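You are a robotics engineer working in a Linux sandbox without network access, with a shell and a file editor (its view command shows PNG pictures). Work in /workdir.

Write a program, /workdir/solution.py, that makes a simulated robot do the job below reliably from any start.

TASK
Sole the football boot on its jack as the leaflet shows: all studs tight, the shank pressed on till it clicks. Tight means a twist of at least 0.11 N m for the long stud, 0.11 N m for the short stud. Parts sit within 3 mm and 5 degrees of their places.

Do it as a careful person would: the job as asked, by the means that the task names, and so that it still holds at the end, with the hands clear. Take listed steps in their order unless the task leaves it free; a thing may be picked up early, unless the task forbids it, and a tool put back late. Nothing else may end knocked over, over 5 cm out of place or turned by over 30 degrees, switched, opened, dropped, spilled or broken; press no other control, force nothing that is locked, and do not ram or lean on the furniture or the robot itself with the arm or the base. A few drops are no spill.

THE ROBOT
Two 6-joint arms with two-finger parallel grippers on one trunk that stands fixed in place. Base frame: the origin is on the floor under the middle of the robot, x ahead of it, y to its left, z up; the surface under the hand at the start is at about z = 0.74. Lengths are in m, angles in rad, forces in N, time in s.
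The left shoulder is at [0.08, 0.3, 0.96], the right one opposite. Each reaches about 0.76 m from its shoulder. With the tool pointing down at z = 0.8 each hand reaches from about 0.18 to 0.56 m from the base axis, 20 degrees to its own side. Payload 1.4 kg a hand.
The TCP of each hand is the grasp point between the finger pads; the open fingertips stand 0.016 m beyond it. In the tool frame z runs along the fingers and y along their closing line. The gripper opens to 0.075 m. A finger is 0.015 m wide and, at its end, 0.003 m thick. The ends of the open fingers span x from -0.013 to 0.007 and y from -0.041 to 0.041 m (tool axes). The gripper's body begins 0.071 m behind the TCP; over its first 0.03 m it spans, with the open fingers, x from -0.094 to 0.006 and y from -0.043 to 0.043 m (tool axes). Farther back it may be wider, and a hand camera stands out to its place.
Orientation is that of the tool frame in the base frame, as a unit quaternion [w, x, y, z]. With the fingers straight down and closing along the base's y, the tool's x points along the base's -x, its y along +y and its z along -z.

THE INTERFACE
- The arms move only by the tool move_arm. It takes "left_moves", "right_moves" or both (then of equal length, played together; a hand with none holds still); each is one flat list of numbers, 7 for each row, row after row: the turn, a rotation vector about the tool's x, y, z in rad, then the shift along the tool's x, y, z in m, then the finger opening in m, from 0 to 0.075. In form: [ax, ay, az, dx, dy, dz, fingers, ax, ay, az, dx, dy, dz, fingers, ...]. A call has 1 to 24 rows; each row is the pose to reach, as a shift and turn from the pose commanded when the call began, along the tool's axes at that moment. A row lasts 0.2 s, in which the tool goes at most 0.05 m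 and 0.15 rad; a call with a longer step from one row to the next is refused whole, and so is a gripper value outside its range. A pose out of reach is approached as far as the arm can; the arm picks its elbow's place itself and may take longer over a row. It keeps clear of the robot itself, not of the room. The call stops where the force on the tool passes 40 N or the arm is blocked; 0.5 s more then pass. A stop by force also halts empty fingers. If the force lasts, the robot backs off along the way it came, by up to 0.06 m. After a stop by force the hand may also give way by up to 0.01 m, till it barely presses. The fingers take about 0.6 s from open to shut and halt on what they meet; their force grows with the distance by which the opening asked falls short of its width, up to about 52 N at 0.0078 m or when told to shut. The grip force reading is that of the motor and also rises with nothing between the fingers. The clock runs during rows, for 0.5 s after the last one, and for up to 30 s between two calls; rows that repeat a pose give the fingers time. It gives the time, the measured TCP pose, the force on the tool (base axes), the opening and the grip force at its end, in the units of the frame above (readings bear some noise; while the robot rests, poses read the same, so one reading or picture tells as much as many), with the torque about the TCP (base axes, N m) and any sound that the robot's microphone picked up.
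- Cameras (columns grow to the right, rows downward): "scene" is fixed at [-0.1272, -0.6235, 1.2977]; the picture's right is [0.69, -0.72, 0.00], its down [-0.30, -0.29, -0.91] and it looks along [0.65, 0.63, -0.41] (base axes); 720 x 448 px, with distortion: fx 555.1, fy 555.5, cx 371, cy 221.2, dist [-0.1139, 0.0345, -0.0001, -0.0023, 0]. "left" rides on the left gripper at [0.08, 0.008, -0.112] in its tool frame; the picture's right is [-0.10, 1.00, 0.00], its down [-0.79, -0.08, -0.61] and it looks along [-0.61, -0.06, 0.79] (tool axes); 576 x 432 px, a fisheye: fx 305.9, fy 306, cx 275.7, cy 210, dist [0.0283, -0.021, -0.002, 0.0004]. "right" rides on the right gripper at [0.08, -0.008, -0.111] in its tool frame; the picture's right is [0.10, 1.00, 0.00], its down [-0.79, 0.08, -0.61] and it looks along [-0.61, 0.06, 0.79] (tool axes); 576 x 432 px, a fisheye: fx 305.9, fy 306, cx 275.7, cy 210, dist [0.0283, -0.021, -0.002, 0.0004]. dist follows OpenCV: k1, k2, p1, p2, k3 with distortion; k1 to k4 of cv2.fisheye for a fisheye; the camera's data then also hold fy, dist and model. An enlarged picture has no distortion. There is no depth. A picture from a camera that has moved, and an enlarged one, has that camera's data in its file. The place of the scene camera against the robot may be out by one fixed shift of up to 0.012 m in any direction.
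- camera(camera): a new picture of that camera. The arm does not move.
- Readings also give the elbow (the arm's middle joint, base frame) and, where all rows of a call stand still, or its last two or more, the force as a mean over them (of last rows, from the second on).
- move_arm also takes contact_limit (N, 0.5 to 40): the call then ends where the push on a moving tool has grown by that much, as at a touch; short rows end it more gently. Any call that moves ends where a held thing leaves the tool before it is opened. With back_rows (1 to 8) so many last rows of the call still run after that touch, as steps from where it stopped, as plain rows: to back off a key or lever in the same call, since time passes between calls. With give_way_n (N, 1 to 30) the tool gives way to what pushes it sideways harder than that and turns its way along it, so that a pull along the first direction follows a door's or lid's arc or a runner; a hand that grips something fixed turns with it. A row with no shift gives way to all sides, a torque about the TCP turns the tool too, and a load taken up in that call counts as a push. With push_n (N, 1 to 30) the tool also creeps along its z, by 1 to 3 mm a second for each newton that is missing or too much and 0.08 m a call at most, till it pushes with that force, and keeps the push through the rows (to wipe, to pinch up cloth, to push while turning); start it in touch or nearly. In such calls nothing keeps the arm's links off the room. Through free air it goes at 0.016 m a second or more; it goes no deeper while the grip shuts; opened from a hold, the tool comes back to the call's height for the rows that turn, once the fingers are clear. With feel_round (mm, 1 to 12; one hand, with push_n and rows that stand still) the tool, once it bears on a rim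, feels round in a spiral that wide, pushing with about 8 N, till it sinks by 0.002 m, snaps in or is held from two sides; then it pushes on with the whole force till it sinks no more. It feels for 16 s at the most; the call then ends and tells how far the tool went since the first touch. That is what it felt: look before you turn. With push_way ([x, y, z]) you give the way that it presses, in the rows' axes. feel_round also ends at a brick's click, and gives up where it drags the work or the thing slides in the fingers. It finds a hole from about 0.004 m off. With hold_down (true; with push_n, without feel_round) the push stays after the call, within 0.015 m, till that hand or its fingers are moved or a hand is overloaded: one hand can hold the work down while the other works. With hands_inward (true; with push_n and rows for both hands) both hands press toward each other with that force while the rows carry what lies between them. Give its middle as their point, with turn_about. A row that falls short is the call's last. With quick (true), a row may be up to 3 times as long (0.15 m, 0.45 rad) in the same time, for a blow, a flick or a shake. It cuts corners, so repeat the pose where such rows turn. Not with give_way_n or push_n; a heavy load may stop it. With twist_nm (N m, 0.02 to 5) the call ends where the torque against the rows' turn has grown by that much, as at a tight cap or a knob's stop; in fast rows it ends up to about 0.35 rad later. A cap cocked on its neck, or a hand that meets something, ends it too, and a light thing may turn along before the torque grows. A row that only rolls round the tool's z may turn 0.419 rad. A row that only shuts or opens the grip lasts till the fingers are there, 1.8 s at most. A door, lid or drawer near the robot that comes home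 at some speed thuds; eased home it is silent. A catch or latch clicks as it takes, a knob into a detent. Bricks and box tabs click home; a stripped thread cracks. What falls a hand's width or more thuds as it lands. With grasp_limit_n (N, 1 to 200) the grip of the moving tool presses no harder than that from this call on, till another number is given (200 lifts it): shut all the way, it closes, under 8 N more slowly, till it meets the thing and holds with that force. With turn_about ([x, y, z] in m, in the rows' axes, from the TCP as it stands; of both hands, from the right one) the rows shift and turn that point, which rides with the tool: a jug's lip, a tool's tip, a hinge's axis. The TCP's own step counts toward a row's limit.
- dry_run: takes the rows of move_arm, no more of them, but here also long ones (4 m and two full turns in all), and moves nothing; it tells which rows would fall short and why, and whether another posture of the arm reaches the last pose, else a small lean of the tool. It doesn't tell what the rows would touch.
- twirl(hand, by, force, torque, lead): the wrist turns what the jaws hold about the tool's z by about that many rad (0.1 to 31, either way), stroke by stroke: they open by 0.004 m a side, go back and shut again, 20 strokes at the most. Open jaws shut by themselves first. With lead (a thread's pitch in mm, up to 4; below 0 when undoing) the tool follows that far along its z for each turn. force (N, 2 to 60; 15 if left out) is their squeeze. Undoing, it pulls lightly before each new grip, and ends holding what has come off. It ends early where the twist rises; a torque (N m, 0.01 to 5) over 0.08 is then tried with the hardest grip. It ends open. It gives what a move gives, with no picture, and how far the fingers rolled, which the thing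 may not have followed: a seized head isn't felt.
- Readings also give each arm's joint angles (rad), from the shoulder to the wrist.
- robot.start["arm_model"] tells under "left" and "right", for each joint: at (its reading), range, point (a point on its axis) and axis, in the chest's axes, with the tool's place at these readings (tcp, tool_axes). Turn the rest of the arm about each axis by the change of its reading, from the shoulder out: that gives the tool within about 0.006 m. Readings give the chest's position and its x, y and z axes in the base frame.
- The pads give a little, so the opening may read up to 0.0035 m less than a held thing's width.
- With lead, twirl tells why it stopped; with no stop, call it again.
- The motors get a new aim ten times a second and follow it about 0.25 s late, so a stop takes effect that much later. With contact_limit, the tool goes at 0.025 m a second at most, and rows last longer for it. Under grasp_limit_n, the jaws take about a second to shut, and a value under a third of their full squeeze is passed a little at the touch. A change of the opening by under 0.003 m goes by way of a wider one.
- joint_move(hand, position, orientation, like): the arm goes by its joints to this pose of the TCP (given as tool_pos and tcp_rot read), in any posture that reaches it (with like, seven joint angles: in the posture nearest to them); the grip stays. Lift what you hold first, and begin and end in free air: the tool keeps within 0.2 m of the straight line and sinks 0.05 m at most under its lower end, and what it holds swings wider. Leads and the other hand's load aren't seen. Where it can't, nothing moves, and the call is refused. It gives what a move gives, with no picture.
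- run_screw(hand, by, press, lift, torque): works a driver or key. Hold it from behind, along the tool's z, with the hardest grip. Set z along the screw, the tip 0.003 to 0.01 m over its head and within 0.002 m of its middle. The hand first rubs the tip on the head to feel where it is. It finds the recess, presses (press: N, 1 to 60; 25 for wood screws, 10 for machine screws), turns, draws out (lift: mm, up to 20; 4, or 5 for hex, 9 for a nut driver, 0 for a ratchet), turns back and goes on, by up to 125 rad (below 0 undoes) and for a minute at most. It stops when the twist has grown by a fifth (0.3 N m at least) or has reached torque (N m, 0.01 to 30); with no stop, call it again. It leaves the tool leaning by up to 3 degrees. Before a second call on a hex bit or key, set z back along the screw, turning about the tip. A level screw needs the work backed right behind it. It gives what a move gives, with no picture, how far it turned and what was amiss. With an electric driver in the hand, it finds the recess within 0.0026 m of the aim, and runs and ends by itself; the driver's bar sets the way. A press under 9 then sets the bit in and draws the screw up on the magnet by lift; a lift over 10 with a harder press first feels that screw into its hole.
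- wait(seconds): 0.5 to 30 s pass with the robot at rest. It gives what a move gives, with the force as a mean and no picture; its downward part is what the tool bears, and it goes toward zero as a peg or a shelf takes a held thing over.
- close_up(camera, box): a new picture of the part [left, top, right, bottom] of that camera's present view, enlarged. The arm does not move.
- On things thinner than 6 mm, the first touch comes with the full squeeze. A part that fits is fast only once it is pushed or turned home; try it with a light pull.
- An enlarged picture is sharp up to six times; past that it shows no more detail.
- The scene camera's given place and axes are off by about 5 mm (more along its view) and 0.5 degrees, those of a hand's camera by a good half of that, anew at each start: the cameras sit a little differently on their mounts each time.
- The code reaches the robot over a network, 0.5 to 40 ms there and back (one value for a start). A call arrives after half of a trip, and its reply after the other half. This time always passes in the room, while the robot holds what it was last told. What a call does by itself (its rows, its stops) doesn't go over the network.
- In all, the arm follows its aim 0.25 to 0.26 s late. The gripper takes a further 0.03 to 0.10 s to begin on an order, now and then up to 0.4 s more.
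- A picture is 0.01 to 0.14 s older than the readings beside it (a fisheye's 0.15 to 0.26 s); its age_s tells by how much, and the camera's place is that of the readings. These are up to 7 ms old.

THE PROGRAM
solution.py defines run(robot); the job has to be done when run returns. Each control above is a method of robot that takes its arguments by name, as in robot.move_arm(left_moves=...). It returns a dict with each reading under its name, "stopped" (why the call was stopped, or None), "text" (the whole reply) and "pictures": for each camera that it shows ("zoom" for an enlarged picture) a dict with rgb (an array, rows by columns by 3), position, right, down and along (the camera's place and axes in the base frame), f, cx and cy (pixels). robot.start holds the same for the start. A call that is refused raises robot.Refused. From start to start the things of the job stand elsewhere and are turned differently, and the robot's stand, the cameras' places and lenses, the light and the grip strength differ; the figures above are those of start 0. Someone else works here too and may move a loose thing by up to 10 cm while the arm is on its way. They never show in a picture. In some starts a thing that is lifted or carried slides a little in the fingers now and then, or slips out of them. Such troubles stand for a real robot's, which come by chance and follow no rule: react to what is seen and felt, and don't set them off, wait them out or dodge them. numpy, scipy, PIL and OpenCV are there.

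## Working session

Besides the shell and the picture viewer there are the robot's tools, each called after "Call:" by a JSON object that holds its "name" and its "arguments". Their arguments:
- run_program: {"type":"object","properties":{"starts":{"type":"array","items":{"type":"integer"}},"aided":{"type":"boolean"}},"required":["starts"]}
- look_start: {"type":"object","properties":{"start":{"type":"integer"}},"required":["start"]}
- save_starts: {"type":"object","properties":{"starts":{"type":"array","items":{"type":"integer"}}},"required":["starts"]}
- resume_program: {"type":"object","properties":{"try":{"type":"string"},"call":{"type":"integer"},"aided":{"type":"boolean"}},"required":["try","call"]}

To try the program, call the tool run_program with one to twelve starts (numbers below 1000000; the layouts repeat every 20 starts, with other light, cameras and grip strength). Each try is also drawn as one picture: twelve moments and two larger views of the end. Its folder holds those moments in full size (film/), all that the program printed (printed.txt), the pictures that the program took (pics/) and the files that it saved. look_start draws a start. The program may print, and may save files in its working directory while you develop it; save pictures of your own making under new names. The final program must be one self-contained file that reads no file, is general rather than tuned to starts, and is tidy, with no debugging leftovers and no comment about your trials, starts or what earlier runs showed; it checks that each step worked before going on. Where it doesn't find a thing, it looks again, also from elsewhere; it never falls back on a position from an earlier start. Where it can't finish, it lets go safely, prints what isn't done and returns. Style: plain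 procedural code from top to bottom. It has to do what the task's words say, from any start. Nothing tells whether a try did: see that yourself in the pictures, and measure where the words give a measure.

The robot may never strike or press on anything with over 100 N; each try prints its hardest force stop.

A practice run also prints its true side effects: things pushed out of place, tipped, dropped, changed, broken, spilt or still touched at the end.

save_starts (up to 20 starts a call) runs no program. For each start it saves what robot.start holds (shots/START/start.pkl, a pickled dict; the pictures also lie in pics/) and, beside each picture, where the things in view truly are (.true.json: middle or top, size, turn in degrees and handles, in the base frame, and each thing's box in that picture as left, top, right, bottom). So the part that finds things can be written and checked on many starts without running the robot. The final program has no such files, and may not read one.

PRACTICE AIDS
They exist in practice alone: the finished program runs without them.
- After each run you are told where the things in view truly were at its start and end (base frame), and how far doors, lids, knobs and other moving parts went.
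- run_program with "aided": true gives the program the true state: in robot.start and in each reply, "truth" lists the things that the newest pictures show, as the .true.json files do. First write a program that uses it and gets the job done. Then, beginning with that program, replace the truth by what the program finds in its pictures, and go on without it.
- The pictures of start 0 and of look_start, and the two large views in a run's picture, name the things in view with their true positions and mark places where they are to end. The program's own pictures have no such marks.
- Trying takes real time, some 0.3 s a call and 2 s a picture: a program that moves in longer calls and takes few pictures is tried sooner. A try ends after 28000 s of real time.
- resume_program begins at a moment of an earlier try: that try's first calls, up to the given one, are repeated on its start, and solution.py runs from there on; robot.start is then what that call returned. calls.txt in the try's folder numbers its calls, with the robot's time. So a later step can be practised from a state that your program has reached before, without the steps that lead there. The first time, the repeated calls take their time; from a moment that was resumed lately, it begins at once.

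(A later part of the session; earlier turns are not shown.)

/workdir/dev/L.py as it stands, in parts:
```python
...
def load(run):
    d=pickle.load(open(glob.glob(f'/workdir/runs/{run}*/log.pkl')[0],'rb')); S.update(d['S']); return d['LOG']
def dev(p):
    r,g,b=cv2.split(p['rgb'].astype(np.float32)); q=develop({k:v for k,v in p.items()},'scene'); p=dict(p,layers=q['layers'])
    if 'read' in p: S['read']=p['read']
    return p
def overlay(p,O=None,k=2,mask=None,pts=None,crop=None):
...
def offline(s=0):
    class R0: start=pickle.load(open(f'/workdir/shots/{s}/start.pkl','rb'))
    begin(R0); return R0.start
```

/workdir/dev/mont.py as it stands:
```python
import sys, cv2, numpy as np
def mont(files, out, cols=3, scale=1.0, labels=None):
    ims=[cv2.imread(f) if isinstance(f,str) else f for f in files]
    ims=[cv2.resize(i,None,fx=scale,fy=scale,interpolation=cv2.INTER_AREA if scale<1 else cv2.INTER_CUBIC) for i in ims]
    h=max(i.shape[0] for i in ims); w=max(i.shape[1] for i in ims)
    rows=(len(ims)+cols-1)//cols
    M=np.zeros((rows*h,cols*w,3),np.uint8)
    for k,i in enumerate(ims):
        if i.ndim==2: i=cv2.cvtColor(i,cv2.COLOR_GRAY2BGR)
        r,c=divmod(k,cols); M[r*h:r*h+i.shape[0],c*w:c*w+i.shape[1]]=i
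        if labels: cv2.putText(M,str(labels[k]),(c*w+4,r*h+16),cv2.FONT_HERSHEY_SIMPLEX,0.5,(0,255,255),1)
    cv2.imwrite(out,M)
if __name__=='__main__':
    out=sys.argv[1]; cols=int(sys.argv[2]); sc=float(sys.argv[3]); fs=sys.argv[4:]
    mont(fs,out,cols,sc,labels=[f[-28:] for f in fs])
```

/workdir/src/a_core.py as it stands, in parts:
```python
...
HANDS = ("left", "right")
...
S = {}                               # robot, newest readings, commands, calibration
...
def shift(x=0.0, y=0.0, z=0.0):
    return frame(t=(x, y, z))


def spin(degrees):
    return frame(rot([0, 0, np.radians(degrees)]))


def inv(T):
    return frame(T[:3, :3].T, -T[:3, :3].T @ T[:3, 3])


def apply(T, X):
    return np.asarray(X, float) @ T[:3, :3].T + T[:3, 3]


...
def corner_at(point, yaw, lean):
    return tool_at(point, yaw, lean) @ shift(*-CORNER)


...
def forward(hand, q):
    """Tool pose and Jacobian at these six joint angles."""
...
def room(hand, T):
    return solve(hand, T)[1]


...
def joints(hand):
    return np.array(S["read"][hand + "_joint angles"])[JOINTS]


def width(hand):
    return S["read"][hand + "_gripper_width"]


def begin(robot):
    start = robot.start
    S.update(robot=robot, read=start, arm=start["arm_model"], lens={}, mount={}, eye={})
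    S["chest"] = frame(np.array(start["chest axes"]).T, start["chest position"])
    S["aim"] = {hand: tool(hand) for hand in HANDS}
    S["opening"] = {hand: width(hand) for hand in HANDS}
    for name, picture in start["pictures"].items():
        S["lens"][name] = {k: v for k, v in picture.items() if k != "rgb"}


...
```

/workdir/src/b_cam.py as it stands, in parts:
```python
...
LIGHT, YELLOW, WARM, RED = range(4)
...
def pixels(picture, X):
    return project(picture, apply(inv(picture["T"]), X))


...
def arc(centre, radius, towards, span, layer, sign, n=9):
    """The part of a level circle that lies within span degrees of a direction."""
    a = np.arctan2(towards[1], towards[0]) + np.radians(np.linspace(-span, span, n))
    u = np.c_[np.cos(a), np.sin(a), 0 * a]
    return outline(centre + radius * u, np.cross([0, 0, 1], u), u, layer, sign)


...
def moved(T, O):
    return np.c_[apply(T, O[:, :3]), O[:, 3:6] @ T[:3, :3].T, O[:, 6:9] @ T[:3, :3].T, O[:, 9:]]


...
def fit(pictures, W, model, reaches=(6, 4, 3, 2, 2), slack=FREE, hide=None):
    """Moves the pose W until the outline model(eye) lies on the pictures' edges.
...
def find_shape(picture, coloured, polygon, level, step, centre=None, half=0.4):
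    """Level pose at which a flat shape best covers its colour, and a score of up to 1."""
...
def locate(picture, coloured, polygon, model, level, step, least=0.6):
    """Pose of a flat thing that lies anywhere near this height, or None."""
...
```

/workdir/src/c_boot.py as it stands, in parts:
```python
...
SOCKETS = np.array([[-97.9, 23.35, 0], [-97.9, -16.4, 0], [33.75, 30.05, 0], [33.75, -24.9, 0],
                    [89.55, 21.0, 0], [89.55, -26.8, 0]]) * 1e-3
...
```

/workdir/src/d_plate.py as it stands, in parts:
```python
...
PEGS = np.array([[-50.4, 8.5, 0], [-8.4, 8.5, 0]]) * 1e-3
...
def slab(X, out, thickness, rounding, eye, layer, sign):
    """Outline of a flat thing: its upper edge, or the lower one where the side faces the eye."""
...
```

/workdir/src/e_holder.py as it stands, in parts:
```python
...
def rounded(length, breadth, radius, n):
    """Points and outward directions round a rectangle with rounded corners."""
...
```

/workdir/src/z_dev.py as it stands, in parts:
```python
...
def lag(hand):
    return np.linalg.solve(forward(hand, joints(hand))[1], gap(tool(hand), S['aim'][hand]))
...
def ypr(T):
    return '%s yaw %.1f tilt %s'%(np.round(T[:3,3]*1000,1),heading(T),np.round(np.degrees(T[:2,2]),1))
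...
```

View /workdir/dev/m1.png

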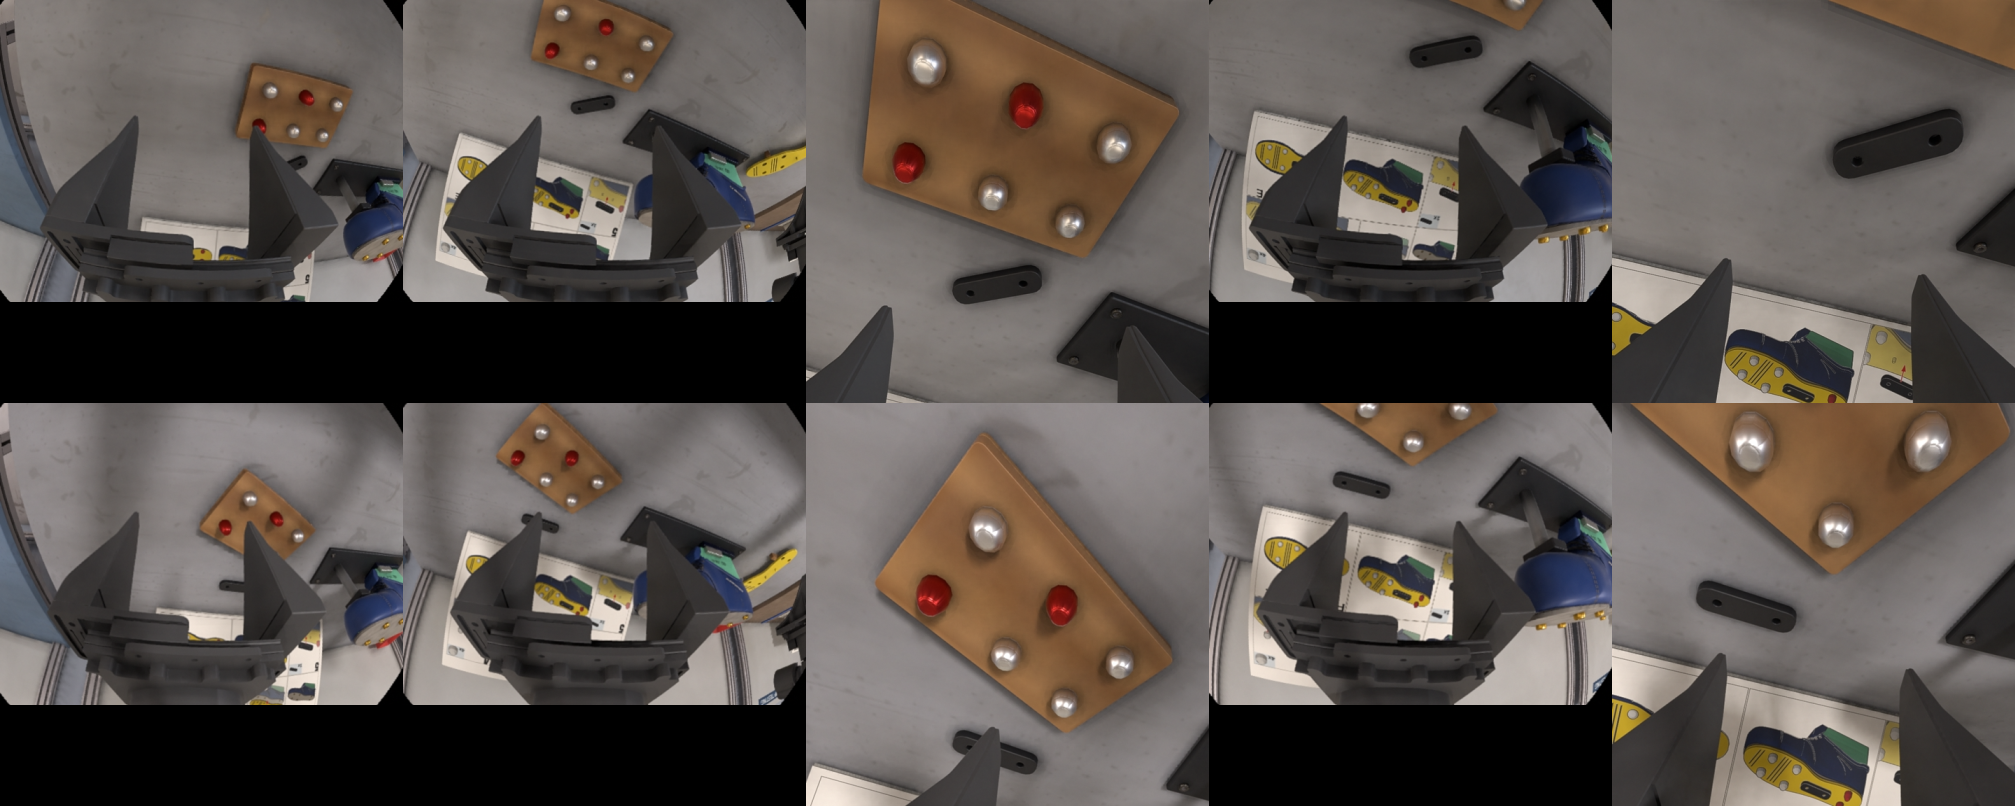

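```bash
cd /workdir; cat > dev/k2.py <<'EOF'
from L import *
import json
def best(hand,P,lean,yaws,m=.08):
    r=[room(hand,corner_at(P,y,lean)) for y in yaws]; ok=[y for y,a in zip(yaws,r) if a>m]
    return '%s(%.2f)'%((int(min(ok)),int(max(ok))) if ok else '-',max(r))
offline(0); W=shift(.538,.087,.908)@spin(-90)
print(S['arm']['left']['range'])
for hand in HANDS:
  for k in range(6):
    print(hand,k,*['L%d %s'%(l,best(hand,apply(W,SOCKETS[k])+[0,0,.003],l,np.arange(-120,121,5))) for l in (30,35,40,45,50)])
  print(hand,'pegs',*['L%d %s'%(l,best(hand,apply(W,PEGS.mean(0))+[0,0,.003],l,np.arange(-120,121,5))) for l in (20,25,30,35,40,45,50,55,60)])
for s in range(20):
    offline(s); th=[t for c in('left','right','scene') for t in json.load(open(f'/workdir/shots/{s}/pics/000_{c}.true.json'))['things']]
    P=sorted({tuple(t['centre']) for t in th if t['name']=='long stud'})
    Q=sorted({tuple(t['centre']) for t in th if t['name']=='short stud'},key=lambda p:-p[1])
    sh={(tuple(t['centre']),t.get('yaw_deg',t.get('turn'))) for t in th if t['name']=='shank'}
    print(s,sh,'maxy',Q[0])
    for p in P: print('   ',p,*['L%d %s'%(l,best('left',np.r_[p[:2],.756],l,np.arange(-100,1,5))) for l in (30,40,45,50)])
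print(th[0])
EOF
python dev/k2.py
```

```text
[[-2.58309, 3.01942], [-1.53589, 2.05949], [0.0, 0.0], [0.03491, 3.05433], [-1.53589, 1.53589], [0.03491, 3.10669], [-2.05949, 2.05949]]
left 0 L30 (-80, 55)(0.78) L35 (-85, 55)(0.96) L40 (-85, 60)(1.12) L45 (-85, 60)(1.29) L50 (-85, 60)(1.26)
left 1 L30 (-95, 65)(0.87) L35 (-95, 65)(1.03) L40 (-95, 65)(1.18) L45 (-95, 65)(1.22) L50 (-90, 65)(1.14)
left 2 L30 (-55, 5)(0.38) L35 (-70, 20)(0.67) L40 (-80, 25)(0.87) L45 (-85, 30)(1.04) L50 (-85, 35)(1.19)
left 3 L30 (-95, 35)(0.78) L35 (-100, 40)(0.95) L40 (-100, 40)(1.12) L45 (-100, 45)(1.28) L50 (-100, 45)(1.27)
left 4 L30 -(-0.04) L35 (-65, 0)(0.46) L40 (-75, 10)(0.72) L45 (-80, 20)(0.91) L50 (-85, 25)(1.08)
left 5 L30 (-85, 15)(0.63) L35 (-90, 25)(0.85) L40 (-95, 30)(1.02) L45 (-100, 30)(1.18) L50 (-100, 35)(1.31)
left pegs L20 (-60, 15)(0.32) L25 (-80, 35)(0.58) L30 (-85, 45)(0.77) L35 (-90, 45)(0.94) L40 (-90, 50)(1.11) L45 (-90, 50)(1.28) L50 (-95, 50)(1.30) L55 (-95, 50)(1.19) L60 (-95, 50)(1.11)
right 0 L30 -(-0.50) L35 -(-0.48) L40 -(-0.47) L45 -(-0.45) L50 -(-0.23)
right 1 L30 -(-0.44) L35 -(-0.42) L40 -(-0.40) L45 -(-0.06) L50 (35, 60)(0.22)
right 2 L30 -(-0.32) L35 -(-0.08) L40 (15, 55)(0.30) L45 (0, 70)(0.61) L50 (-10, 80)(0.82)
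right 3 L30 (20, 55)(0.21) L35 (0, 75)(0.57) L40 (-10, 85)(0.80) L45 (-15, 90)(0.98) L50 (-20, 95)(1.13)
right 4 L30 -(-0.00) L35 (-5, 65)(0.49) L40 (-15, 75)(0.74) L45 (-20, 85)(0.93) L50 (-25, 85)(1.09)
right 5 L30 (-15, 85)(0.66) L35 (-25, 90)(0.87) L40 (-30, 95)(1.04) L45 (-30, 100)(1.19) L50 (-35, 100)(1.33)
right pegs L20 -(-0.41) L25 -(-0.40) L30 -(-0.38) L35 -(-0.35) L40 -(-0.05) L45 (20, 60)(0.34) L50 (5, 75)(0.63) L55 (0, 80)(0.83) L60 (-5, 85)(0.98)
0 {((0.595, -0.109, 0.744), None)} maxy (0.417, -0.097, 0.758)
    (0.414, -0.147, 0.76) L30 (-100, 0)(0.77) L40 (-100, 0)(1.10) L45 (-100, 0)(1.17) L50 (-100, 0)(1.19)
    (0.461, -0.2, 0.76) L30 -(-0.24) L40 (-80, -25)(0.46) L45 (-90, -10)(0.69) L50 (-95, -5)(0.86)
1 {((0.63, -0.087, 0.744), None)} maxy (0.533, -0.144, 0.758)
    (0.485, -0.196, 0.76) L30 -(-0.36) L40 (-65, -35)(0.26) L45 (-80, -15)(0.56) L50 (-90, -10)(0.75)
    (0.537, -0.244, 0.76) L30 -(-0.56) L40 -(-0.54) L45 -(-0.26) L50 -(-0.04)
2 {((0.608, -0.208, 0.744), None)} maxy (0.483, -0.157, 0.758)
    (0.432, -0.207, 0.76) L30 -(-0.03) L40 (-90, -15)(0.61) L45 (-100, -10)(0.81) L50 (-100, -5)(0.96)
    (0.481, -0.257, 0.76) L30 -(-0.51) L40 -(-0.30) L45 -(-0.03) L50 -(0.08)
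3 {((0.525, -0.128, 0.744), None)} maxy (0.445, -0.11, 0.758)
    (0.397, -0.163, 0.76) L30 (-100, 0)(0.74) L40 (-100, 0)(1.08) L45 (-100, 0)(1.16) L50 (-100, 0)(1.18)
    (0.45, -0.21, 0.76) L30 -(-0.25) L40 (-80, -25)(0.45) L45 (-90, -15)(0.68) L50 (-100, -5)(0.85)
4 {((0.604, -0.187, 0.744), None)} maxy (0.4, -0.14, 0.758)
    (0.387, -0.209, 0.76) L30 (-85, -30)(0.36) L40 (-100, -5)(0.84) L45 (-100, 0)(0.99) L50 (-100, 0)(1.09)
    (0.456, -0.223, 0.76) L30 -(-0.42) L40 (-65, -40)(0.19) L45 (-85, -25)(0.52) L50 (-90, -15)(0.72)
5 {((0.589, -0.135, 0.744), None)} maxy (0.499, -0.155, 0.758)
    (0.453, -0.208, 0.76) L30 -(-0.25) L40 (-80, -25)(0.44) L45 (-90, -15)(0.68) L50 (-95, -5)(0.85)
    (0.506, -0.254, 0.76) L30 -(-0.54) L40 -(-0.39) L45 -(-0.25) L50 -(-0.03)
6 {((0.601, -0.221, 0.744), None)} maxy (0.474, -0.109, 0.758)
    (0.451, -0.153, 0.76) L30 (-85, -15)(0.46) L40 (-100, 0)(0.89) L45 (-100, 0)(1.04) L50 (-100, 0)(1.11)
    (0.472, -0.221, 0.76) L30 -(-0.44) L40 -(-0.02) L45 (-75, -30)(0.41) L50 (-85, -15)(0.64)
7 {((0.599, -0.195, 0.744), None)} maxy (0.468, -0.136, 0.758)
    (0.445, -0.18, 0.76) L30 (-60, -45)(0.13) L40 (-95, -5)(0.75) L45 (-100, 0)(0.92) L50 (-100, 0)(1.05)
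    (0.466, -0.248, 0.76) L30 -(-0.48) L40 -(-0.23) L45 -(-0.02) L50 (-75, -30)(0.42)
8 {((0.605, -0.177, 0.744), None)} maxy (0.468, -0.169, 0.758)
    (0.449, -0.215, 0.76) L30 -(-0.27) L40 (-80, -30)(0.40) L45 (-90, -15)(0.64) L50 (-95, -10)(0.82)
    (0.475, -0.28, 0.76) L30 -(-0.54) L40 -(-0.41) L45 -(-0.14) L50 -(-0.03)
9 {((0.573, -0.165, 0.744), None)} maxy (0.49, -0.149, 0.758)
    (0.446, -0.205, 0.76) L30 -(-0.08) L40 (-85, -20)(0.53) L45 (-95, -10)(0.74) L50 (-100, -5)(0.90)
    (0.502, -0.248, 0.76) L30 -(-0.52) L40 -(-0.34) L45 -(-0.21) L50 -(-0.07)
10 {((0.606, -0.135, 0.744), None)} maxy (0.495, -0.114, 0.758)
    (0.484, -0.163, 0.76) L30 -(-0.03) L40 (-85, -10)(0.62) L45 (-95, 0)(0.81) L50 (-100, 0)(0.96)
    (0.521, -0.223, 0.76) L30 -(-0.51) L40 -(-0.30) L45 -(-0.03) L50 (-50, -45)(0.12)
11 {((0.583, -0.165, 0.744), None)} maxy (0.447, -0.112, 0.758)
    (0.409, -0.172, 0.76) L30 (-100, -10)(0.60) L40 (-100, 0)(0.98) L45 (-100, 0)(1.12) L50 (-100, 0)(1.14)
    (0.469, -0.21, 0.76) L30 -(-0.39) L40 (-65, -35)(0.25) L45 (-85, -20)(0.55) L50 (-90, -10)(0.75)
12 {((0.567, -0.17, 0.744), None)} maxy (0.352, -0.04, 0.758)
    (0.345, -0.089, 0.76) L30 (-100, 0)(1.32) L40 (-100, 0)(1.17) L45 (-100, 0)(1.09) L50 (-100, 0)(1.03)
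    (0.388, -0.145, 0.76) L30 (-100, 0)(0.91) L40 (-100, 0)(1.19) L45 (-100, 0)(1.22) L50 (-100, 0)(1.23)
13 {((0.634, -0.217, 0.744), None)} maxy (0.488, -0.17, 0.758)
    (0.471, -0.217, 0.76) L30 -(-0.44) L40 -(0.03) L45 (-80, -25)(0.46) L50 (-90, -15)(0.68)
    (0.5, -0.282, 0.76) L30 -(-0.57) L40 -(-0.55) L45 -(-0.33) L50 -(-0.07)
14 {((0.493, -0.143, 0.744), None)} maxy (0.375, -0.048, 0.758)
    (0.372, -0.098, 0.76) L30 (-100, 0)(1.24) L40 (-100, 0)(1.25) L45 (-100, 0)(1.18) L50 (-100, 0)(1.10)
    (0.42, -0.15, 0.76) L30 (-100, 0)(0.71) L40 (-100, 0)(1.06) L45 (-100, 0)(1.15) L50 (-100, 0)(1.17)
15 {((0.581, -0.221, 0.744), None)} maxy (0.404, -0.155, 0.758)
    (0.396, -0.204, 0.76) L30 (-85, -30)(0.35) L40 (-100, -5)(0.83) L45 (-100, 0)(0.99) L50 (-100, 0)(1.08)
    (0.438, -0.262, 0.76) L30 -(-0.47) L40 -(-0.03) L45 (-65, -50)(0.15) L50 (-85, -30)(0.49)
16 {((0.624, -0.147, 0.744), None)} maxy (0.45, -0.118, 0.758)
    (0.447, -0.168, 0.76) L30 (-75, -25)(0.32) L40 (-100, 0)(0.82) L45 (-100, 0)(0.98) L50 (-100, 0)(1.08)
    (0.493, -0.221, 0.76) L30 -(-0.47) L40 -(-0.03) L45 (-60, -45)(0.16) L50 (-75, -25)(0.49)
17 {((0.497, -0.176, 0.744), None)} maxy (0.374, -0.046, 0.758)
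    (0.369, -0.096, 0.76) L30 (-100, 0)(1.26) L40 (-100, 0)(1.25) L45 (-100, 0)(1.16) L50 (-100, 0)(1.10)
    (0.414, -0.151, 0.76) L30 (-100, 0)(0.74) L40 (-100, 0)(1.08) L45 (-100, 0)(1.16) L50 (-100, 0)(1.18)
18 {((0.66, -0.106, 0.744), None)} maxy (0.481, -0.164, 0.758)
    (0.453, -0.229, 0.76) L30 -(-0.43) L40 (-55, -50)(0.10) L45 (-80, -25)(0.48) L50 (-90, -15)(0.69)
    (0.518, -0.257, 0.76) L30 -(-0.56) L40 -(-0.54) L45 -(-0.13) L50 -(-0.05)
19 {((0.536, -0.175, 0.744), None)} maxy (0.345, 0.001, 0.758)
    (0.345, -0.049, 0.76) L30 (-100, 0)(1.22) L40 (-100, 0)(1.07) L45 (-100, 0)(0.99) L50 (-100, 0)(0.92)
    (0.395, -0.1, 0.76) L30 (-100, 0)(1.14) L40 (-100, 0)(1.29) L45 (-100, 0)(1.24) L50 (-100, 0)(1.15)
{'name': 'sole plate', 'centre': [0.446, 0.407, 0.761], 'size': [0.28, 0.092, 0.014], 'yaw': -10.0, 'tilt': 0, 'foot_top_z': [0.754, 0.767], 'box': [319, -21, 480, 262]}
```

```bash
cd /workdir; python - <<'EOF'
import re
s=open('src/a_core.py').read()
s=s.replace('S["opening"] = {hand: width(hand) for hand in HANDS}','S["opening"] = {hand: min(width(hand), OPEN) for hand in HANDS}')
s=s.replace('S = {}   ','OPEN = 0.075\nS = {}   ')
open('src/a_core.py','w').write(s)
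EOF
cat > src/g_shank.py <<'EOF'


# ---------------------------------------------------------------- the shank
# Its frame lies amid the upper face, x along the long side.

SHANK_RING = rounded(0.07, 0.022, 0.008, 70)
SHANK_THICK = 0.008
SHANK_HOLES = np.array([[-0.021, 0, 0], [0.021, 0, 0]])


def shank_rim(eye):
    return slab(*SHANK_RING, SHANK_THICK, 0.0005, eye, LIGHT, 1)


def shank_outline(eye):
    return np.vstack([shank_rim(eye)] + [arc(c, 0.003, eye - c, 160, LIGHT, 1, 12) for c in SHANK_HOLES])


def is_dark(rgb):
    light = rgb.max(2)
    return light < 0.6 * np.median(light[light > 3])


def find_shank(picture, level):
    return locate(picture, is_dark, SHANK_RING[0], shank_outline, level, 0.002, 0.7)
EOF
cat > dev/t2.py <<'EOF'
from L import *
ims=[]
for r,tr in (('025_start3',(.525,-.128,-51)),('025_start7',(.599,-.195,-96))):
    L=load(r)
    for p in L[2:]:
        p=dev(p); t=time.time()
        W,sc=find_shape(p,is_dark,SHANK_RING[0],.748,.002,np.array([.55,-.15]),.25)
        print(ypr(W),sc,time.time()-t)
        W,sh,cov=fit([p],W,shank_outline,(6,4,3,2,2),slack=(.02,.02,.02,.05,.05,.1),hide=hand_mask); print('  ',ypr(W),sh,np.sqrt(np.diag(cov))*1000)
        O=moved(W,shank_outline(apply(inv(W),p['T'][:3,3]))); c=pixels(p,W[:3,3]); hw=int(p['f']*.05/np.linalg.norm(W[:3,3]-p['T'][:3,3]))
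        ims.append(overlay(p,O,k=300/hw,crop=(c,np.array([hw,int(hw*.7)]))))
mont(ims,'/workdir/dev/m1.png',3,1)
EOF
python dev/t2.py
```

```text
[ 522. -126.  748.] yaw 128.0 tilt [0. 0.] 0.8276355862617493 0.5596358776092529
   [ 526.1 -124.   747.3] yaw 125.8 tilt [ 1.3 -0.2] 0.9833333333333333 [ 0.56907398  1.9335657   2.26906297 31.91225276 31.87921412 30.50495998]
[ 522. -126.  748.] yaw 128.0 tilt [0. 0.] 0.7869888544082642 0.5455920696258545
   [ 525.  -124.   748.8] yaw 125.6 tilt [ 0.7 -0.5] 1.0 [ 0.41232484  1.4319822   1.72090574 25.00755816 26.16452086 24.32240495]
[ 524. -122.  748.] yaw 124.0 tilt [0. 0.] 0.7998386025428772 0.5380926132202148
   [ 523.6 -123.   751. ] yaw 125.1 tilt [0.7 0.2] 0.975 [ 0.25682897  0.51951506  0.70345608 24.38387508 25.4733299  21.47936062]
[ 524. -124.  748.] yaw 124.0 tilt [0. 0.] 0.7594431042671204 0.5534811019897461
   [ 523.4 -123.1  751.6] yaw 125.5 tilt [ 0.7 -0.3] 0.95 [ 0.19080697  0.36240728  0.50646036 18.46156056 19.81374902 16.2391459 ]
[734.  32. 748.] yaw 64.0 tilt [0. 0.] 0.5703104138374329 0.5676712989807129
   [737.8  32.3 752.6] yaw 66.6 tilt [-0.4  2. ] 0.36666666666666664 [ 9.51331655  7.54933524  6.26084528 42.74160535 27.05636432 39.95945402]
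[546. -44. 748.] yaw 0.0 tilt [0. 0.] 0.5629398822784424 0.5580661296844482
   [534.  -46.4 760.8] yaw -1.4 tilt [-0.6  0.3] 0.6891891891891891 [ 6.47873352  4.03002744  6.98958193 41.93363412 37.84605878 24.23249292]
[ 596. -198.  748.] yaw 84.0 tilt [0. 0.] 0.8249531388282776 0.5599370002746582
   [ 604.6 -197.9  743.1] yaw 83.3 tilt [ 1.6 -0.2] 1.0 [ 0.27816272  1.02811489  0.96349666 22.2425672  27.20646311 32.99360497]
[ 596. -198.  748.] yaw 80.0 tilt [0. 0.] 0.7990093231201172 0.571002721786499
   [ 603.1 -197.6  744.7] yaw 82.7 tilt [1.6 0.2] 0.9833333333333333 [ 0.21392822  0.79402169  0.74411975 16.91917898 22.08713911 26.30343577]
```

View /workdir/dev/m1.png

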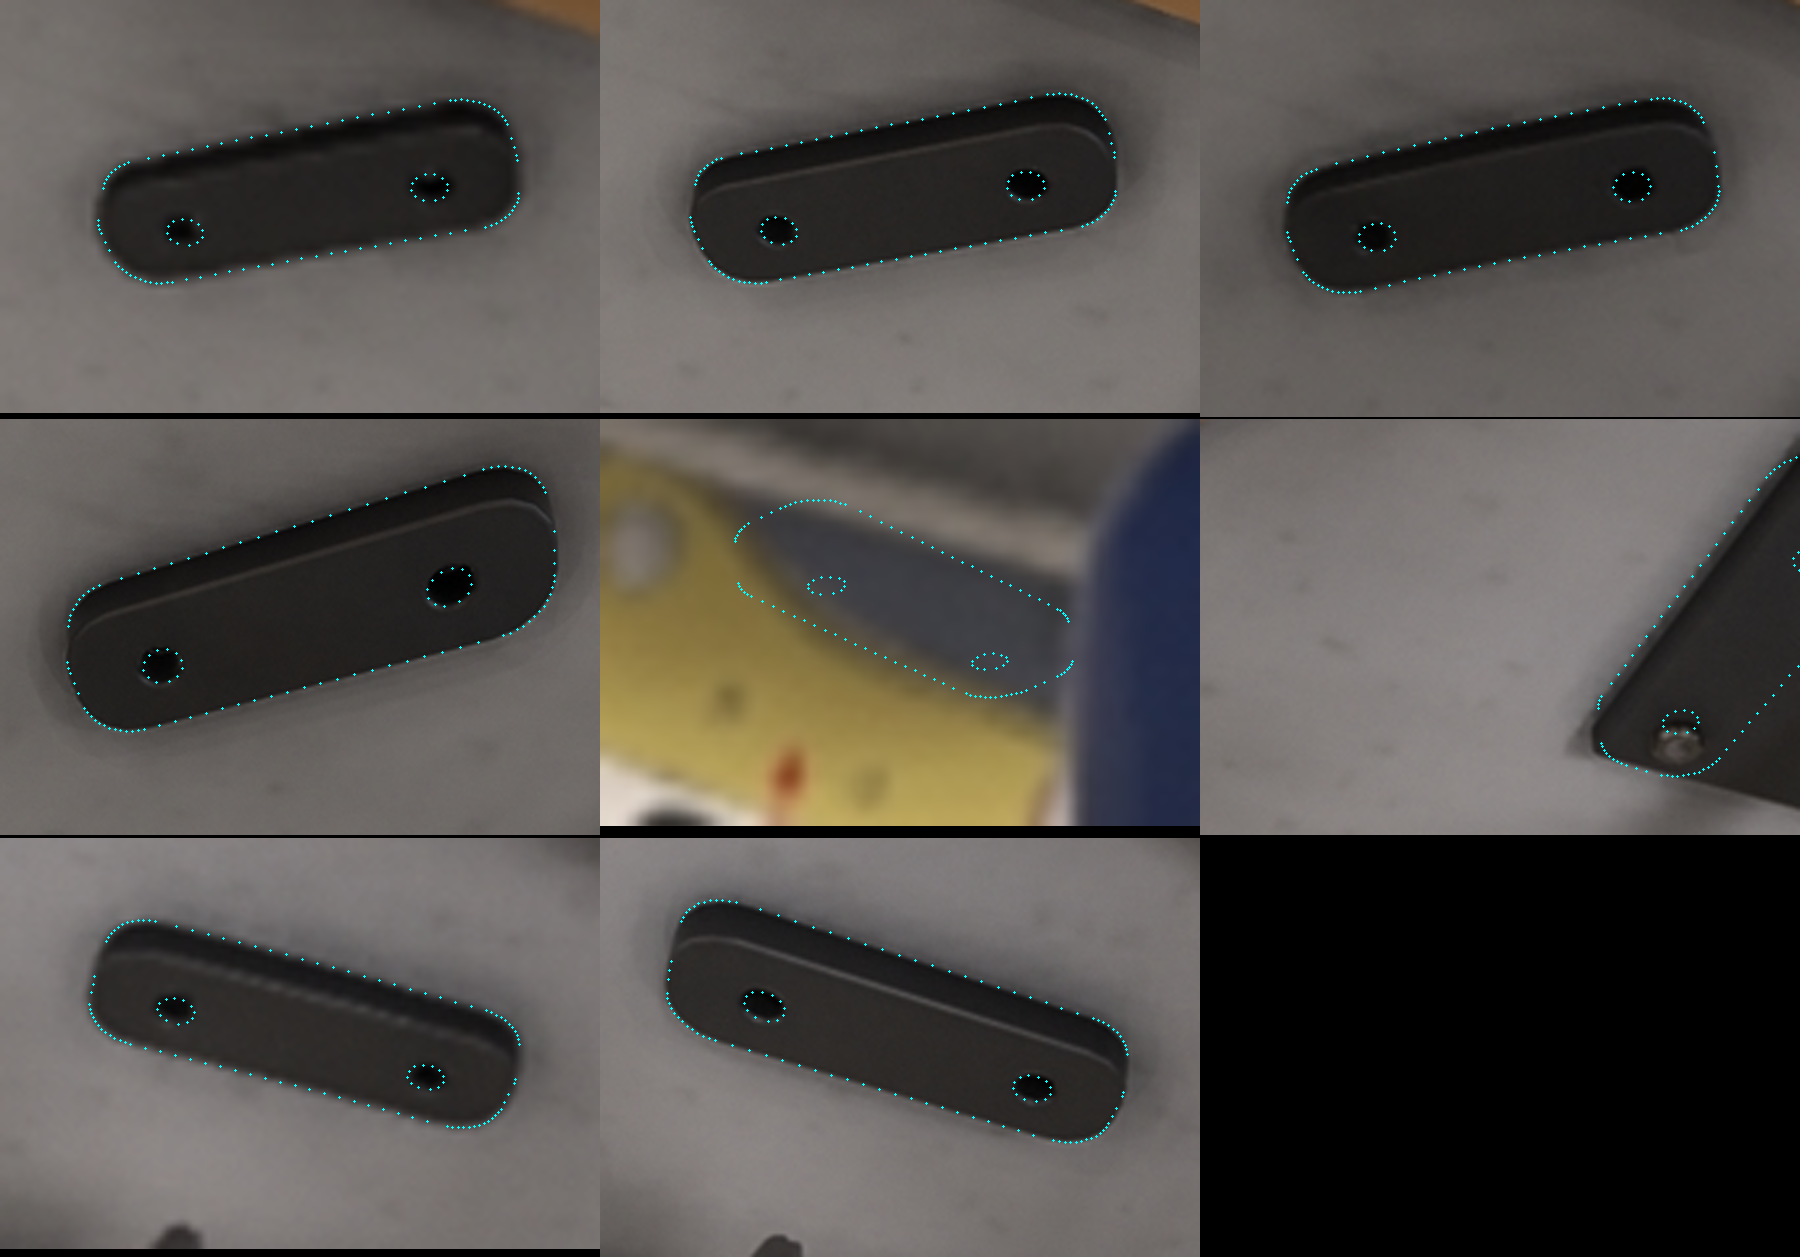

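```bash
cd /workdir; ls runs/024_start0/film runs/025_start3/film; python dev/mont.py dev/m1.png 2 1.3 $(ls runs/024_start0/film/* | sed -n '1p;12p') $(ls runs/025_start3/film/* | sed -n '6p;12p')
```

```text
runs/024_start0/film:
00_315s.png
01_315s.png
02_332s.png
03_332s.png
04_332s.png
05_332s.png
06_350s.png
07_350s.png
08_350s.png
09_350s.png
10_350s.png
11_350s.png

runs/025_start3/film:
00_0s.png
01_0s.png
02_0s.png
03_5s.png
04_5s.png
05_5s.png
06_5s.png
07_5s.png
08_5s.png
09_8s.png
10_8s.png
11_8s.png
```

View /workdir/dev/m1.png

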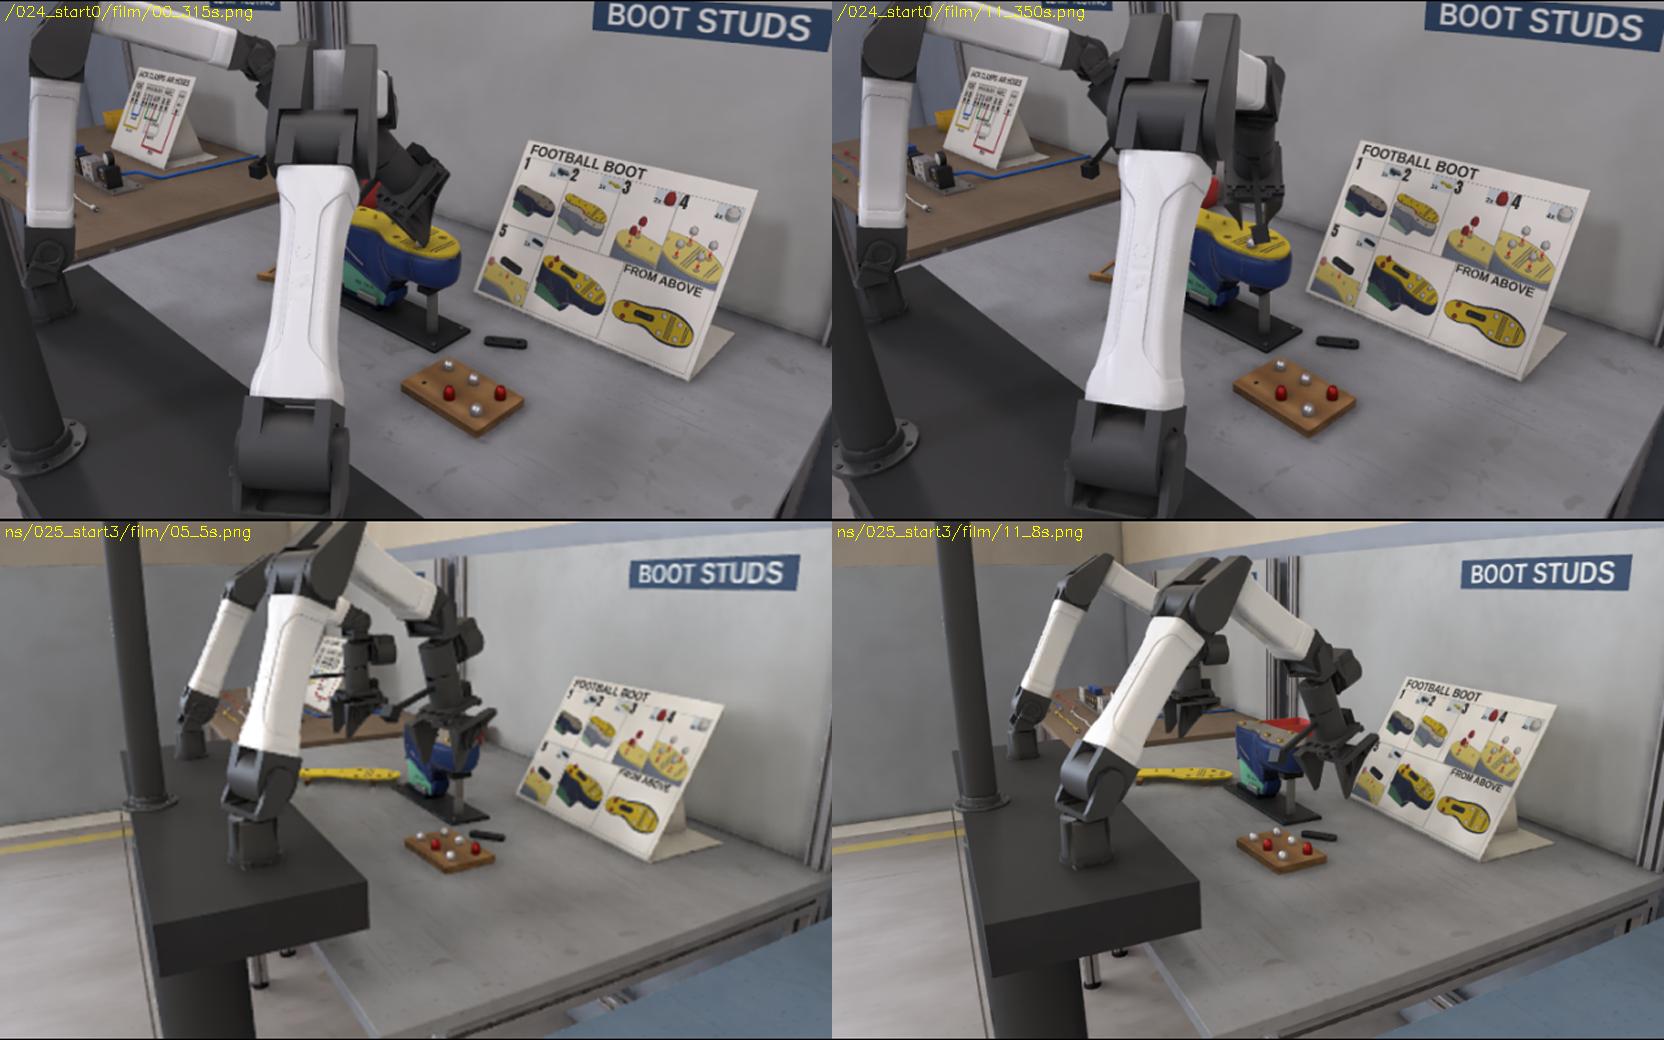

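View /workdir/runs/024_start0/film.png

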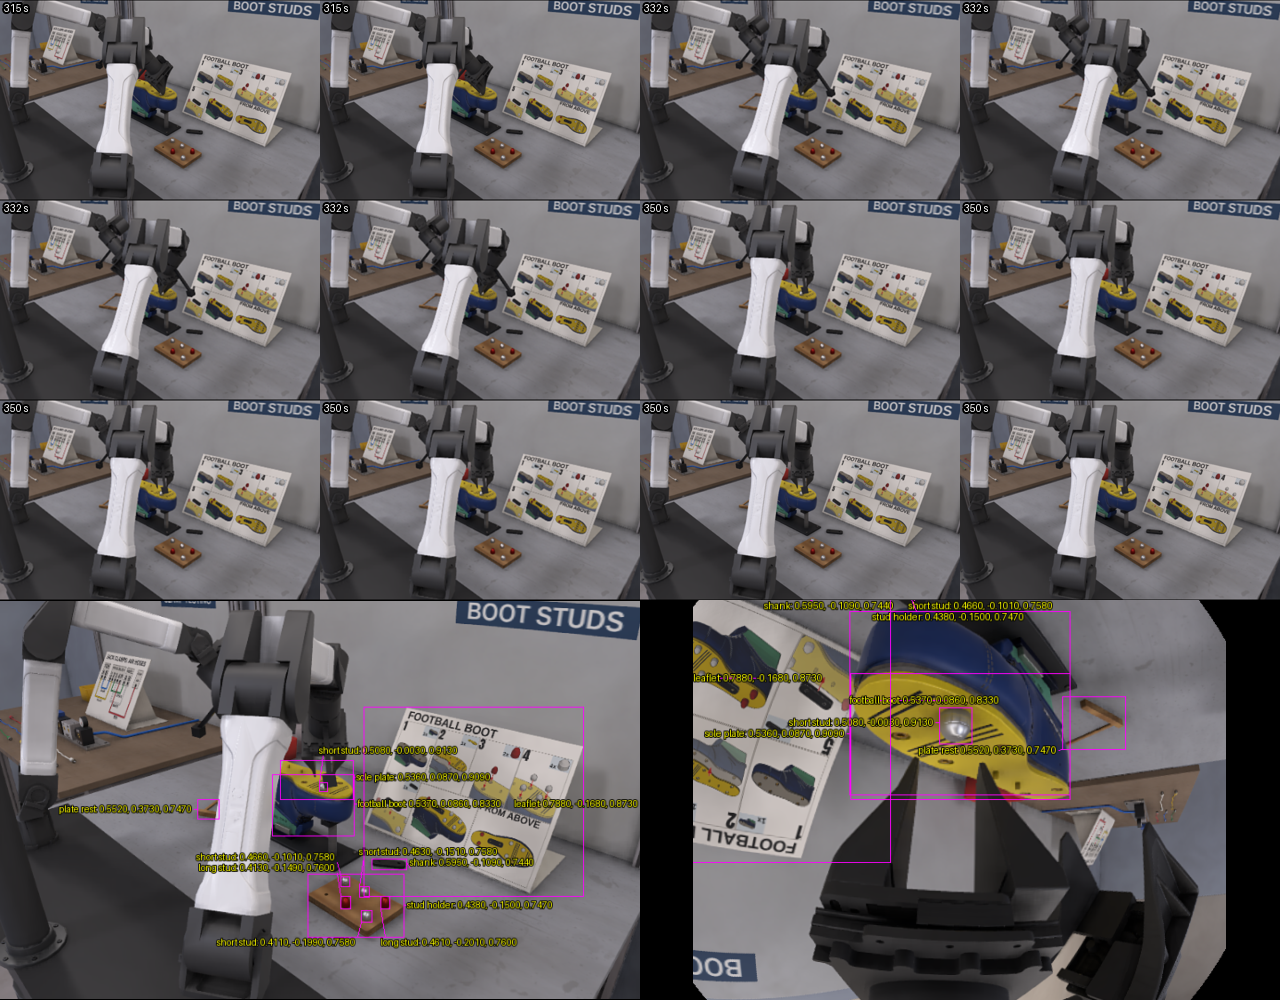

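```bash
cd /workdir; cat > dev/t3.py <<'EOF'
from L import *
for h in HANDS:
  A=[];B=[]
  for r in ('015','017','018','019','020','022','024','025_start3','025_start7','012','013','014'):
    try: L=load(r)
    except Exception as e: continue
    last=None
    for p in L:
        if 'aim' not in p or p['read']['time_s']==last or p['read'].get('stopped'): continue
        last=p['read']['time_s']; S['read']=p['read']; S['aim']=p['aim']
        J=forward(h,joints(h))[1]; l=lag(h)
        if np.abs(l).max()>.2: continue
        tau=J.T@np.r_[p['read'][h+'_contact_force'],p['read'][h+'_ft_torque']]
        A.append(l);B.append(tau)
  A=np.array(A);B=np.array(B); print(h,len(A))
  for j in range(6):
    c=np.polyfit(A[:,j],B[:,j],1); print(j,np.round(c,2),'res',np.round(np.std(B[:,j]-np.polyval(c,A[:,j])),3),'range',np.round([A[:,j].min(),A[:,j].max()],3))
EOF
python dev/t3.py; cat dev/e14.py dev/e15.py; grep -v track runs/019_start0/printed.txt | tail -30; grep -v track runs/020_start0/printed.txt | tail -30
```

```text
left 110
0 [-6.75  0.06] res 0.27 range [-0.005  0.007]
1 [-7.11  0.1 ] res 0.382 range [-0.022  0.012]
2 [-22.71   0.18] res 0.507 range [-0.015  0.015]
3 [12.41  0.14] res 0.378 range [-0.024  0.013]
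4 [-7.1  -0.03] res 0.086 range [-0.021  0.01 ]
5 [-5.7   0.01] res 0.067 range [-0.011  0.01 ]
right 109
0 [-42.04  -0.01] res 0.431 range [-0.005  0.006]
1 [-20.87   0.03] res 0.655 range [-0.013  0.03 ]
2 [-51.76   0.04] res 0.748 range [-0.033  0.018]
3 [5.03 0.29] res 0.633 range [-0.025  0.034]
4 [-2.7   0.03] res 0.153 range [-0.018  0.044]
5 [-9.6   0.03] res 0.089 range [-0.007  0.066]
def run(robot):
    restore(robot,'019','in'); h='right'
    K=S['W']@shift(*SOCKETS[5])
    def turn(a):
        A=S['aim'][h]; play(h,[K@spin(x)@inv(K)@A for x in np.linspace(0,a,4)[1:]]+[K@spin(a)@inv(K)@A]*2)
    for k in range(4):
        turn(-18); where(h); zoom('left',apply(S['WL'],SOCKETS[5])+[0,0,.004],.025)
    checkpoint('turned')
    play(h,[S['aim'][h]]*4,.03); where(h); zoom('left',apply(S['WL'],SOCKETS[5])+[0,0,.004],.025)
    dump()
def run(robot):
    restore(robot,'020','turned'); h='right'
    K=S['W']@shift(*SOCKETS[5]); G=S['G'].copy()
    A0=S['aim'][h]; y0=heading(A0@G); print('y0',y0)
    hi,lo=165,75
    base=K@shift(z=.005)@spin(y0-heading(K))@inv(G)
    def nominal(y): return K@spin(y-79)@inv(K)@base
    cA=np.zeros(6); cB=gap(nominal(79),A0); cB[2]+=.008; cA[2]=cB[2]
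    def path(a,b,n): return [nudge(nominal(y),cB+(cA-cB)*(y-lo)/(hi-lo)) for y in np.linspace(a,b,n+1)[1:]]
    def see(y,z):
        p=sock(h,'W',5,hide=hand_mask); X=p['tool']@G; print('  hand',ypr(X))
        want=shift(z=z)@spin(y)
        d=gap(X,want); return np.r_[S['W'][:3,:3]@d[:3],S['W'][:3,:3]@d[3:]]
    play(h,[A0]*2,.034)
    z=.005
    for k in range(10):
        P=path(lo,hi,12); play(h,P+P[-1:]*2,.034)
        d=see(hi,z); cA+=d*(1 if k==0 else .7)
        if k==0:
            P=path(lo,hi,12); play(h,P[-2:-5:-1]+P[-3:]+P[-1:]*2,.034); cA+=see(hi,z)*.7
        A=S['aim'][h]; P=path(hi,lo,12)
        play(h,[A]*2+P+P[-1:],0.0)
        where(h)
        zoom('left',apply(S['WL'],SOCKETS[5])+[0,0,.004],.025)
        play(h,P[-1:]*3,.034)
        cB+=.7*see(lo,z)
        print(k,np.round(cA*1000),np.round(cB*1000))
    S.update(cA=cA,cB=cB,base=base,K=K)
    checkpoint('ten')
    dump()
 t=101.5 stud [ 0.8  0.3 10.7] yaw 149.6 tilt [-0.2  0.1] tip [0.8  0.31 4.73]
 t=102.6 stud [ 0.7  0.3 10.7] yaw 149.6 tilt [-0.2  0.1] tip [0.73 0.3  4.71]
  bore [ 0.1 -0.4 -0. ] [-0. -0.  0.] 1.0
  bore [-0.3 -0.4 -0. ] [-0.  0. -0.] 1.0
 both [ 0.8  0.3 10.8] yaw 149.6 tilt [-0.2  0.1] 0.8166666666666667 G [ 9.4  0.7 12.9] [  -0.44 -139.78   -0.5 ]
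r t=105.7 err [ 1.1 -0.4  4.3] lag [ 3  4  7 -6  5  7] F [-0.7, -0.7, 1.1] T [-0.02, -0.07, 0.07] w 0.0162 52.3
 t=105.7 stud [-0.3  0.2  4.9] yaw 150.0 tilt [-0.3 -0.6] tip [-0.23  0.28 -1.12]
r t=108.7 err [ 0.3 -0.6  3.9] lag [ 1  8 -1 -1  2  7] F [-1.1, -0.3, 0.9] T [0.06, -0.1, 0.06] w 0.016 51.8
 t=108.7 stud [-0.2  0.7  4.9] yaw 150.0 tilt [-0.3 -0.2] tip [-0.12  0.73 -1.14]
r t=111.7 err [ 0.2 -0.3  4.1] lag [ 2 12 -8  7  6  3] F [-0.1, 0.1, 1.1] T [-0.03, 0.13, 0.0] w 0.016 51.8
 t=111.7 stud [-0.2  0.7  4.9] yaw 150.1 tilt [-0.  -0.2] tip [-0.23  0.72 -1.14]
r t=114.7 err [ 0.6 -0.2  3.9] lag [ 1  8 -1  1  2  6] F [-1.2, -1.0, -0.8] T [0.02, 0.02, 0.03] w 0.016 51.9
 t=114.7 stud [-0.8  0.5  4.9] yaw 150.1 tilt [-0.3 -0.1] tip [-0.75  0.52 -1.14]
r t=117.7 err [0.7 0.3 4. ] lag [ 1 11 -8 11  2 -2] F [-0.5, -0.6, 0.7] T [0.04, 0.06, 0.05] w 0.0159 52.6
 t=117.7 stud [-1.   0.5  4.9] yaw 150.1 tilt [-0.1 -0.1] tip [-0.96  0.53 -1.12]
r t=120.7 err [0.9 0.9 4. ] lag [1 5 3 1 7 1] F [0.4, -0.4, 0.3] T [0.05, 0.09, 0.05] w 0.0159 52.2
 t=120.7 stud [-0.8  0.4  5.1] yaw 150.4 tilt [0.1 0. ] tip [-0.81  0.4  -0.94]
r t=123.7 err [1.  1.2 3.9] lag [ 2  5  1  4 13  4] F [0.9, -0.2, 1.0] T [0.0, 0.14, 0.02] w 0.0159 52.5
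 t=123.7 stud [-0.9  0.5  5. ] yaw 150.8 tilt [0.3 0. ] tip [-0.9   0.47 -0.96]
r t=126.7 err [ 1.  -0.9  4.7] lag [ 5  9 -2  2 10  7] F [-0.5, -0.1, 0.0] T [-0.01, 0.01, 0.02] w 0.0159 52.3
 t=126.7 stud [2.3 0.5 5.7] yaw 150.7 tilt [-0.1 -0.1] tip [ 2.35  0.55 -0.27]
== checkpoint landed call 146 t 126.7 real 111
r t=128.1 err [2.1 0.2 7.3] lag [ 4 10  5  2  9  4] F [1.2, 0.2, 1.5] T [0.03, 0.06, 0.0] w 0.0159 52.1
 t=128.1 stud [1.3 1.9 5.6] yaw 150.7 tilt [ 0.2 -0.5] tip [ 1.23  1.93 -0.38]
r t=129.5 err [1.7 1.7 9.5] lag [ 3 11 10 -1 16  5] F [0.9, -0.1, 4.2] T [-0.02, 0.14, 0.01] w 0.0159 52.1
 t=129.5 stud [-0.8  0.7  5.1] yaw 150.8 tilt [ 0.7 -0.4] tip [-0.88  0.71 -0.89]
r t=130.9 err [ 1.7  1.9 12.3] lag [ 3 14 15 -7 15  2] F [2.8, -0.1, 5.1] T [-0.07, 0.12, 0.04] w 0.0159 51.9
 t=130.9 stud [-1.   0.8  5. ] yaw 150.7 tilt [ 0.8 -0.5] tip [-1.03  0.87 -1.01]
== checkpoint in call 155 t 130.9 real 135
real time 135
r t=132.5 err [ 2.3  0.8 12.3] lag [ 3 16 13 -7  7  6] F [0.8, 0.6, 4.1] T [-0.1, -0.01, 0.05] w 0.016 52.1
 t=132.5 stud [-0.8  0.7  5.2] yaw 132.8 tilt [ 0.7 -0.7] tip [-0.9   0.75 -0.84]
r t=134.2 err [ 2.  -0.6 12.3] lag [ 3 19  9 -7  4 18] F [0.6, 0.4, 2.8] T [-0.16, 0.06, 0.05] w 0.016 52.1
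 t=134.2 stud [-1.   0.8  5.1] yaw 115.2 tilt [ 0.8 -1.1] tip [-1.08  0.87 -0.85]
r t=135.8 err [ 1.4 -1.5 13.3] lag [ 0 29 -8  9 -6 26] F [-1.8, -3.1, 1.0] T [-0.13, 0.07, 0.07] w 0.016 52.3
 t=135.8 stud [-1.2  1.   5. ] yaw 97.4 tilt [ 0.8 -1.7] tip [-1.27  1.22 -0.96]
r t=137.4 err [ 1.2 -2.6 14.5] lag [ -1  25   3  -4 -18  27] F [-2.5, -3.0, 2.8] T [-0.02, -0.11, 0.08] w 0.016 52.2
 t=137.4 stud [-1.3  1.1  5.1] yaw 79.2 tilt [ 0.6 -1.9] tip [-1.38  1.32 -0.9 ]
== checkpoint turned call 167 t 137.4 real 113
r t=138.8 err [ 0.8 -0.2 12.2] lag [-1 23  1  0 -6 12] F [-1.0, -1.0, 0.4] T [-0.02, 0.02, 0.0] w 0.0298 0.0
 t=138.8 stud [-4.2  0.6  2.6] yaw 78.7 tilt [ 1.8 -1.6] tip [-4.41  0.77 -3.41]
real time 119
```

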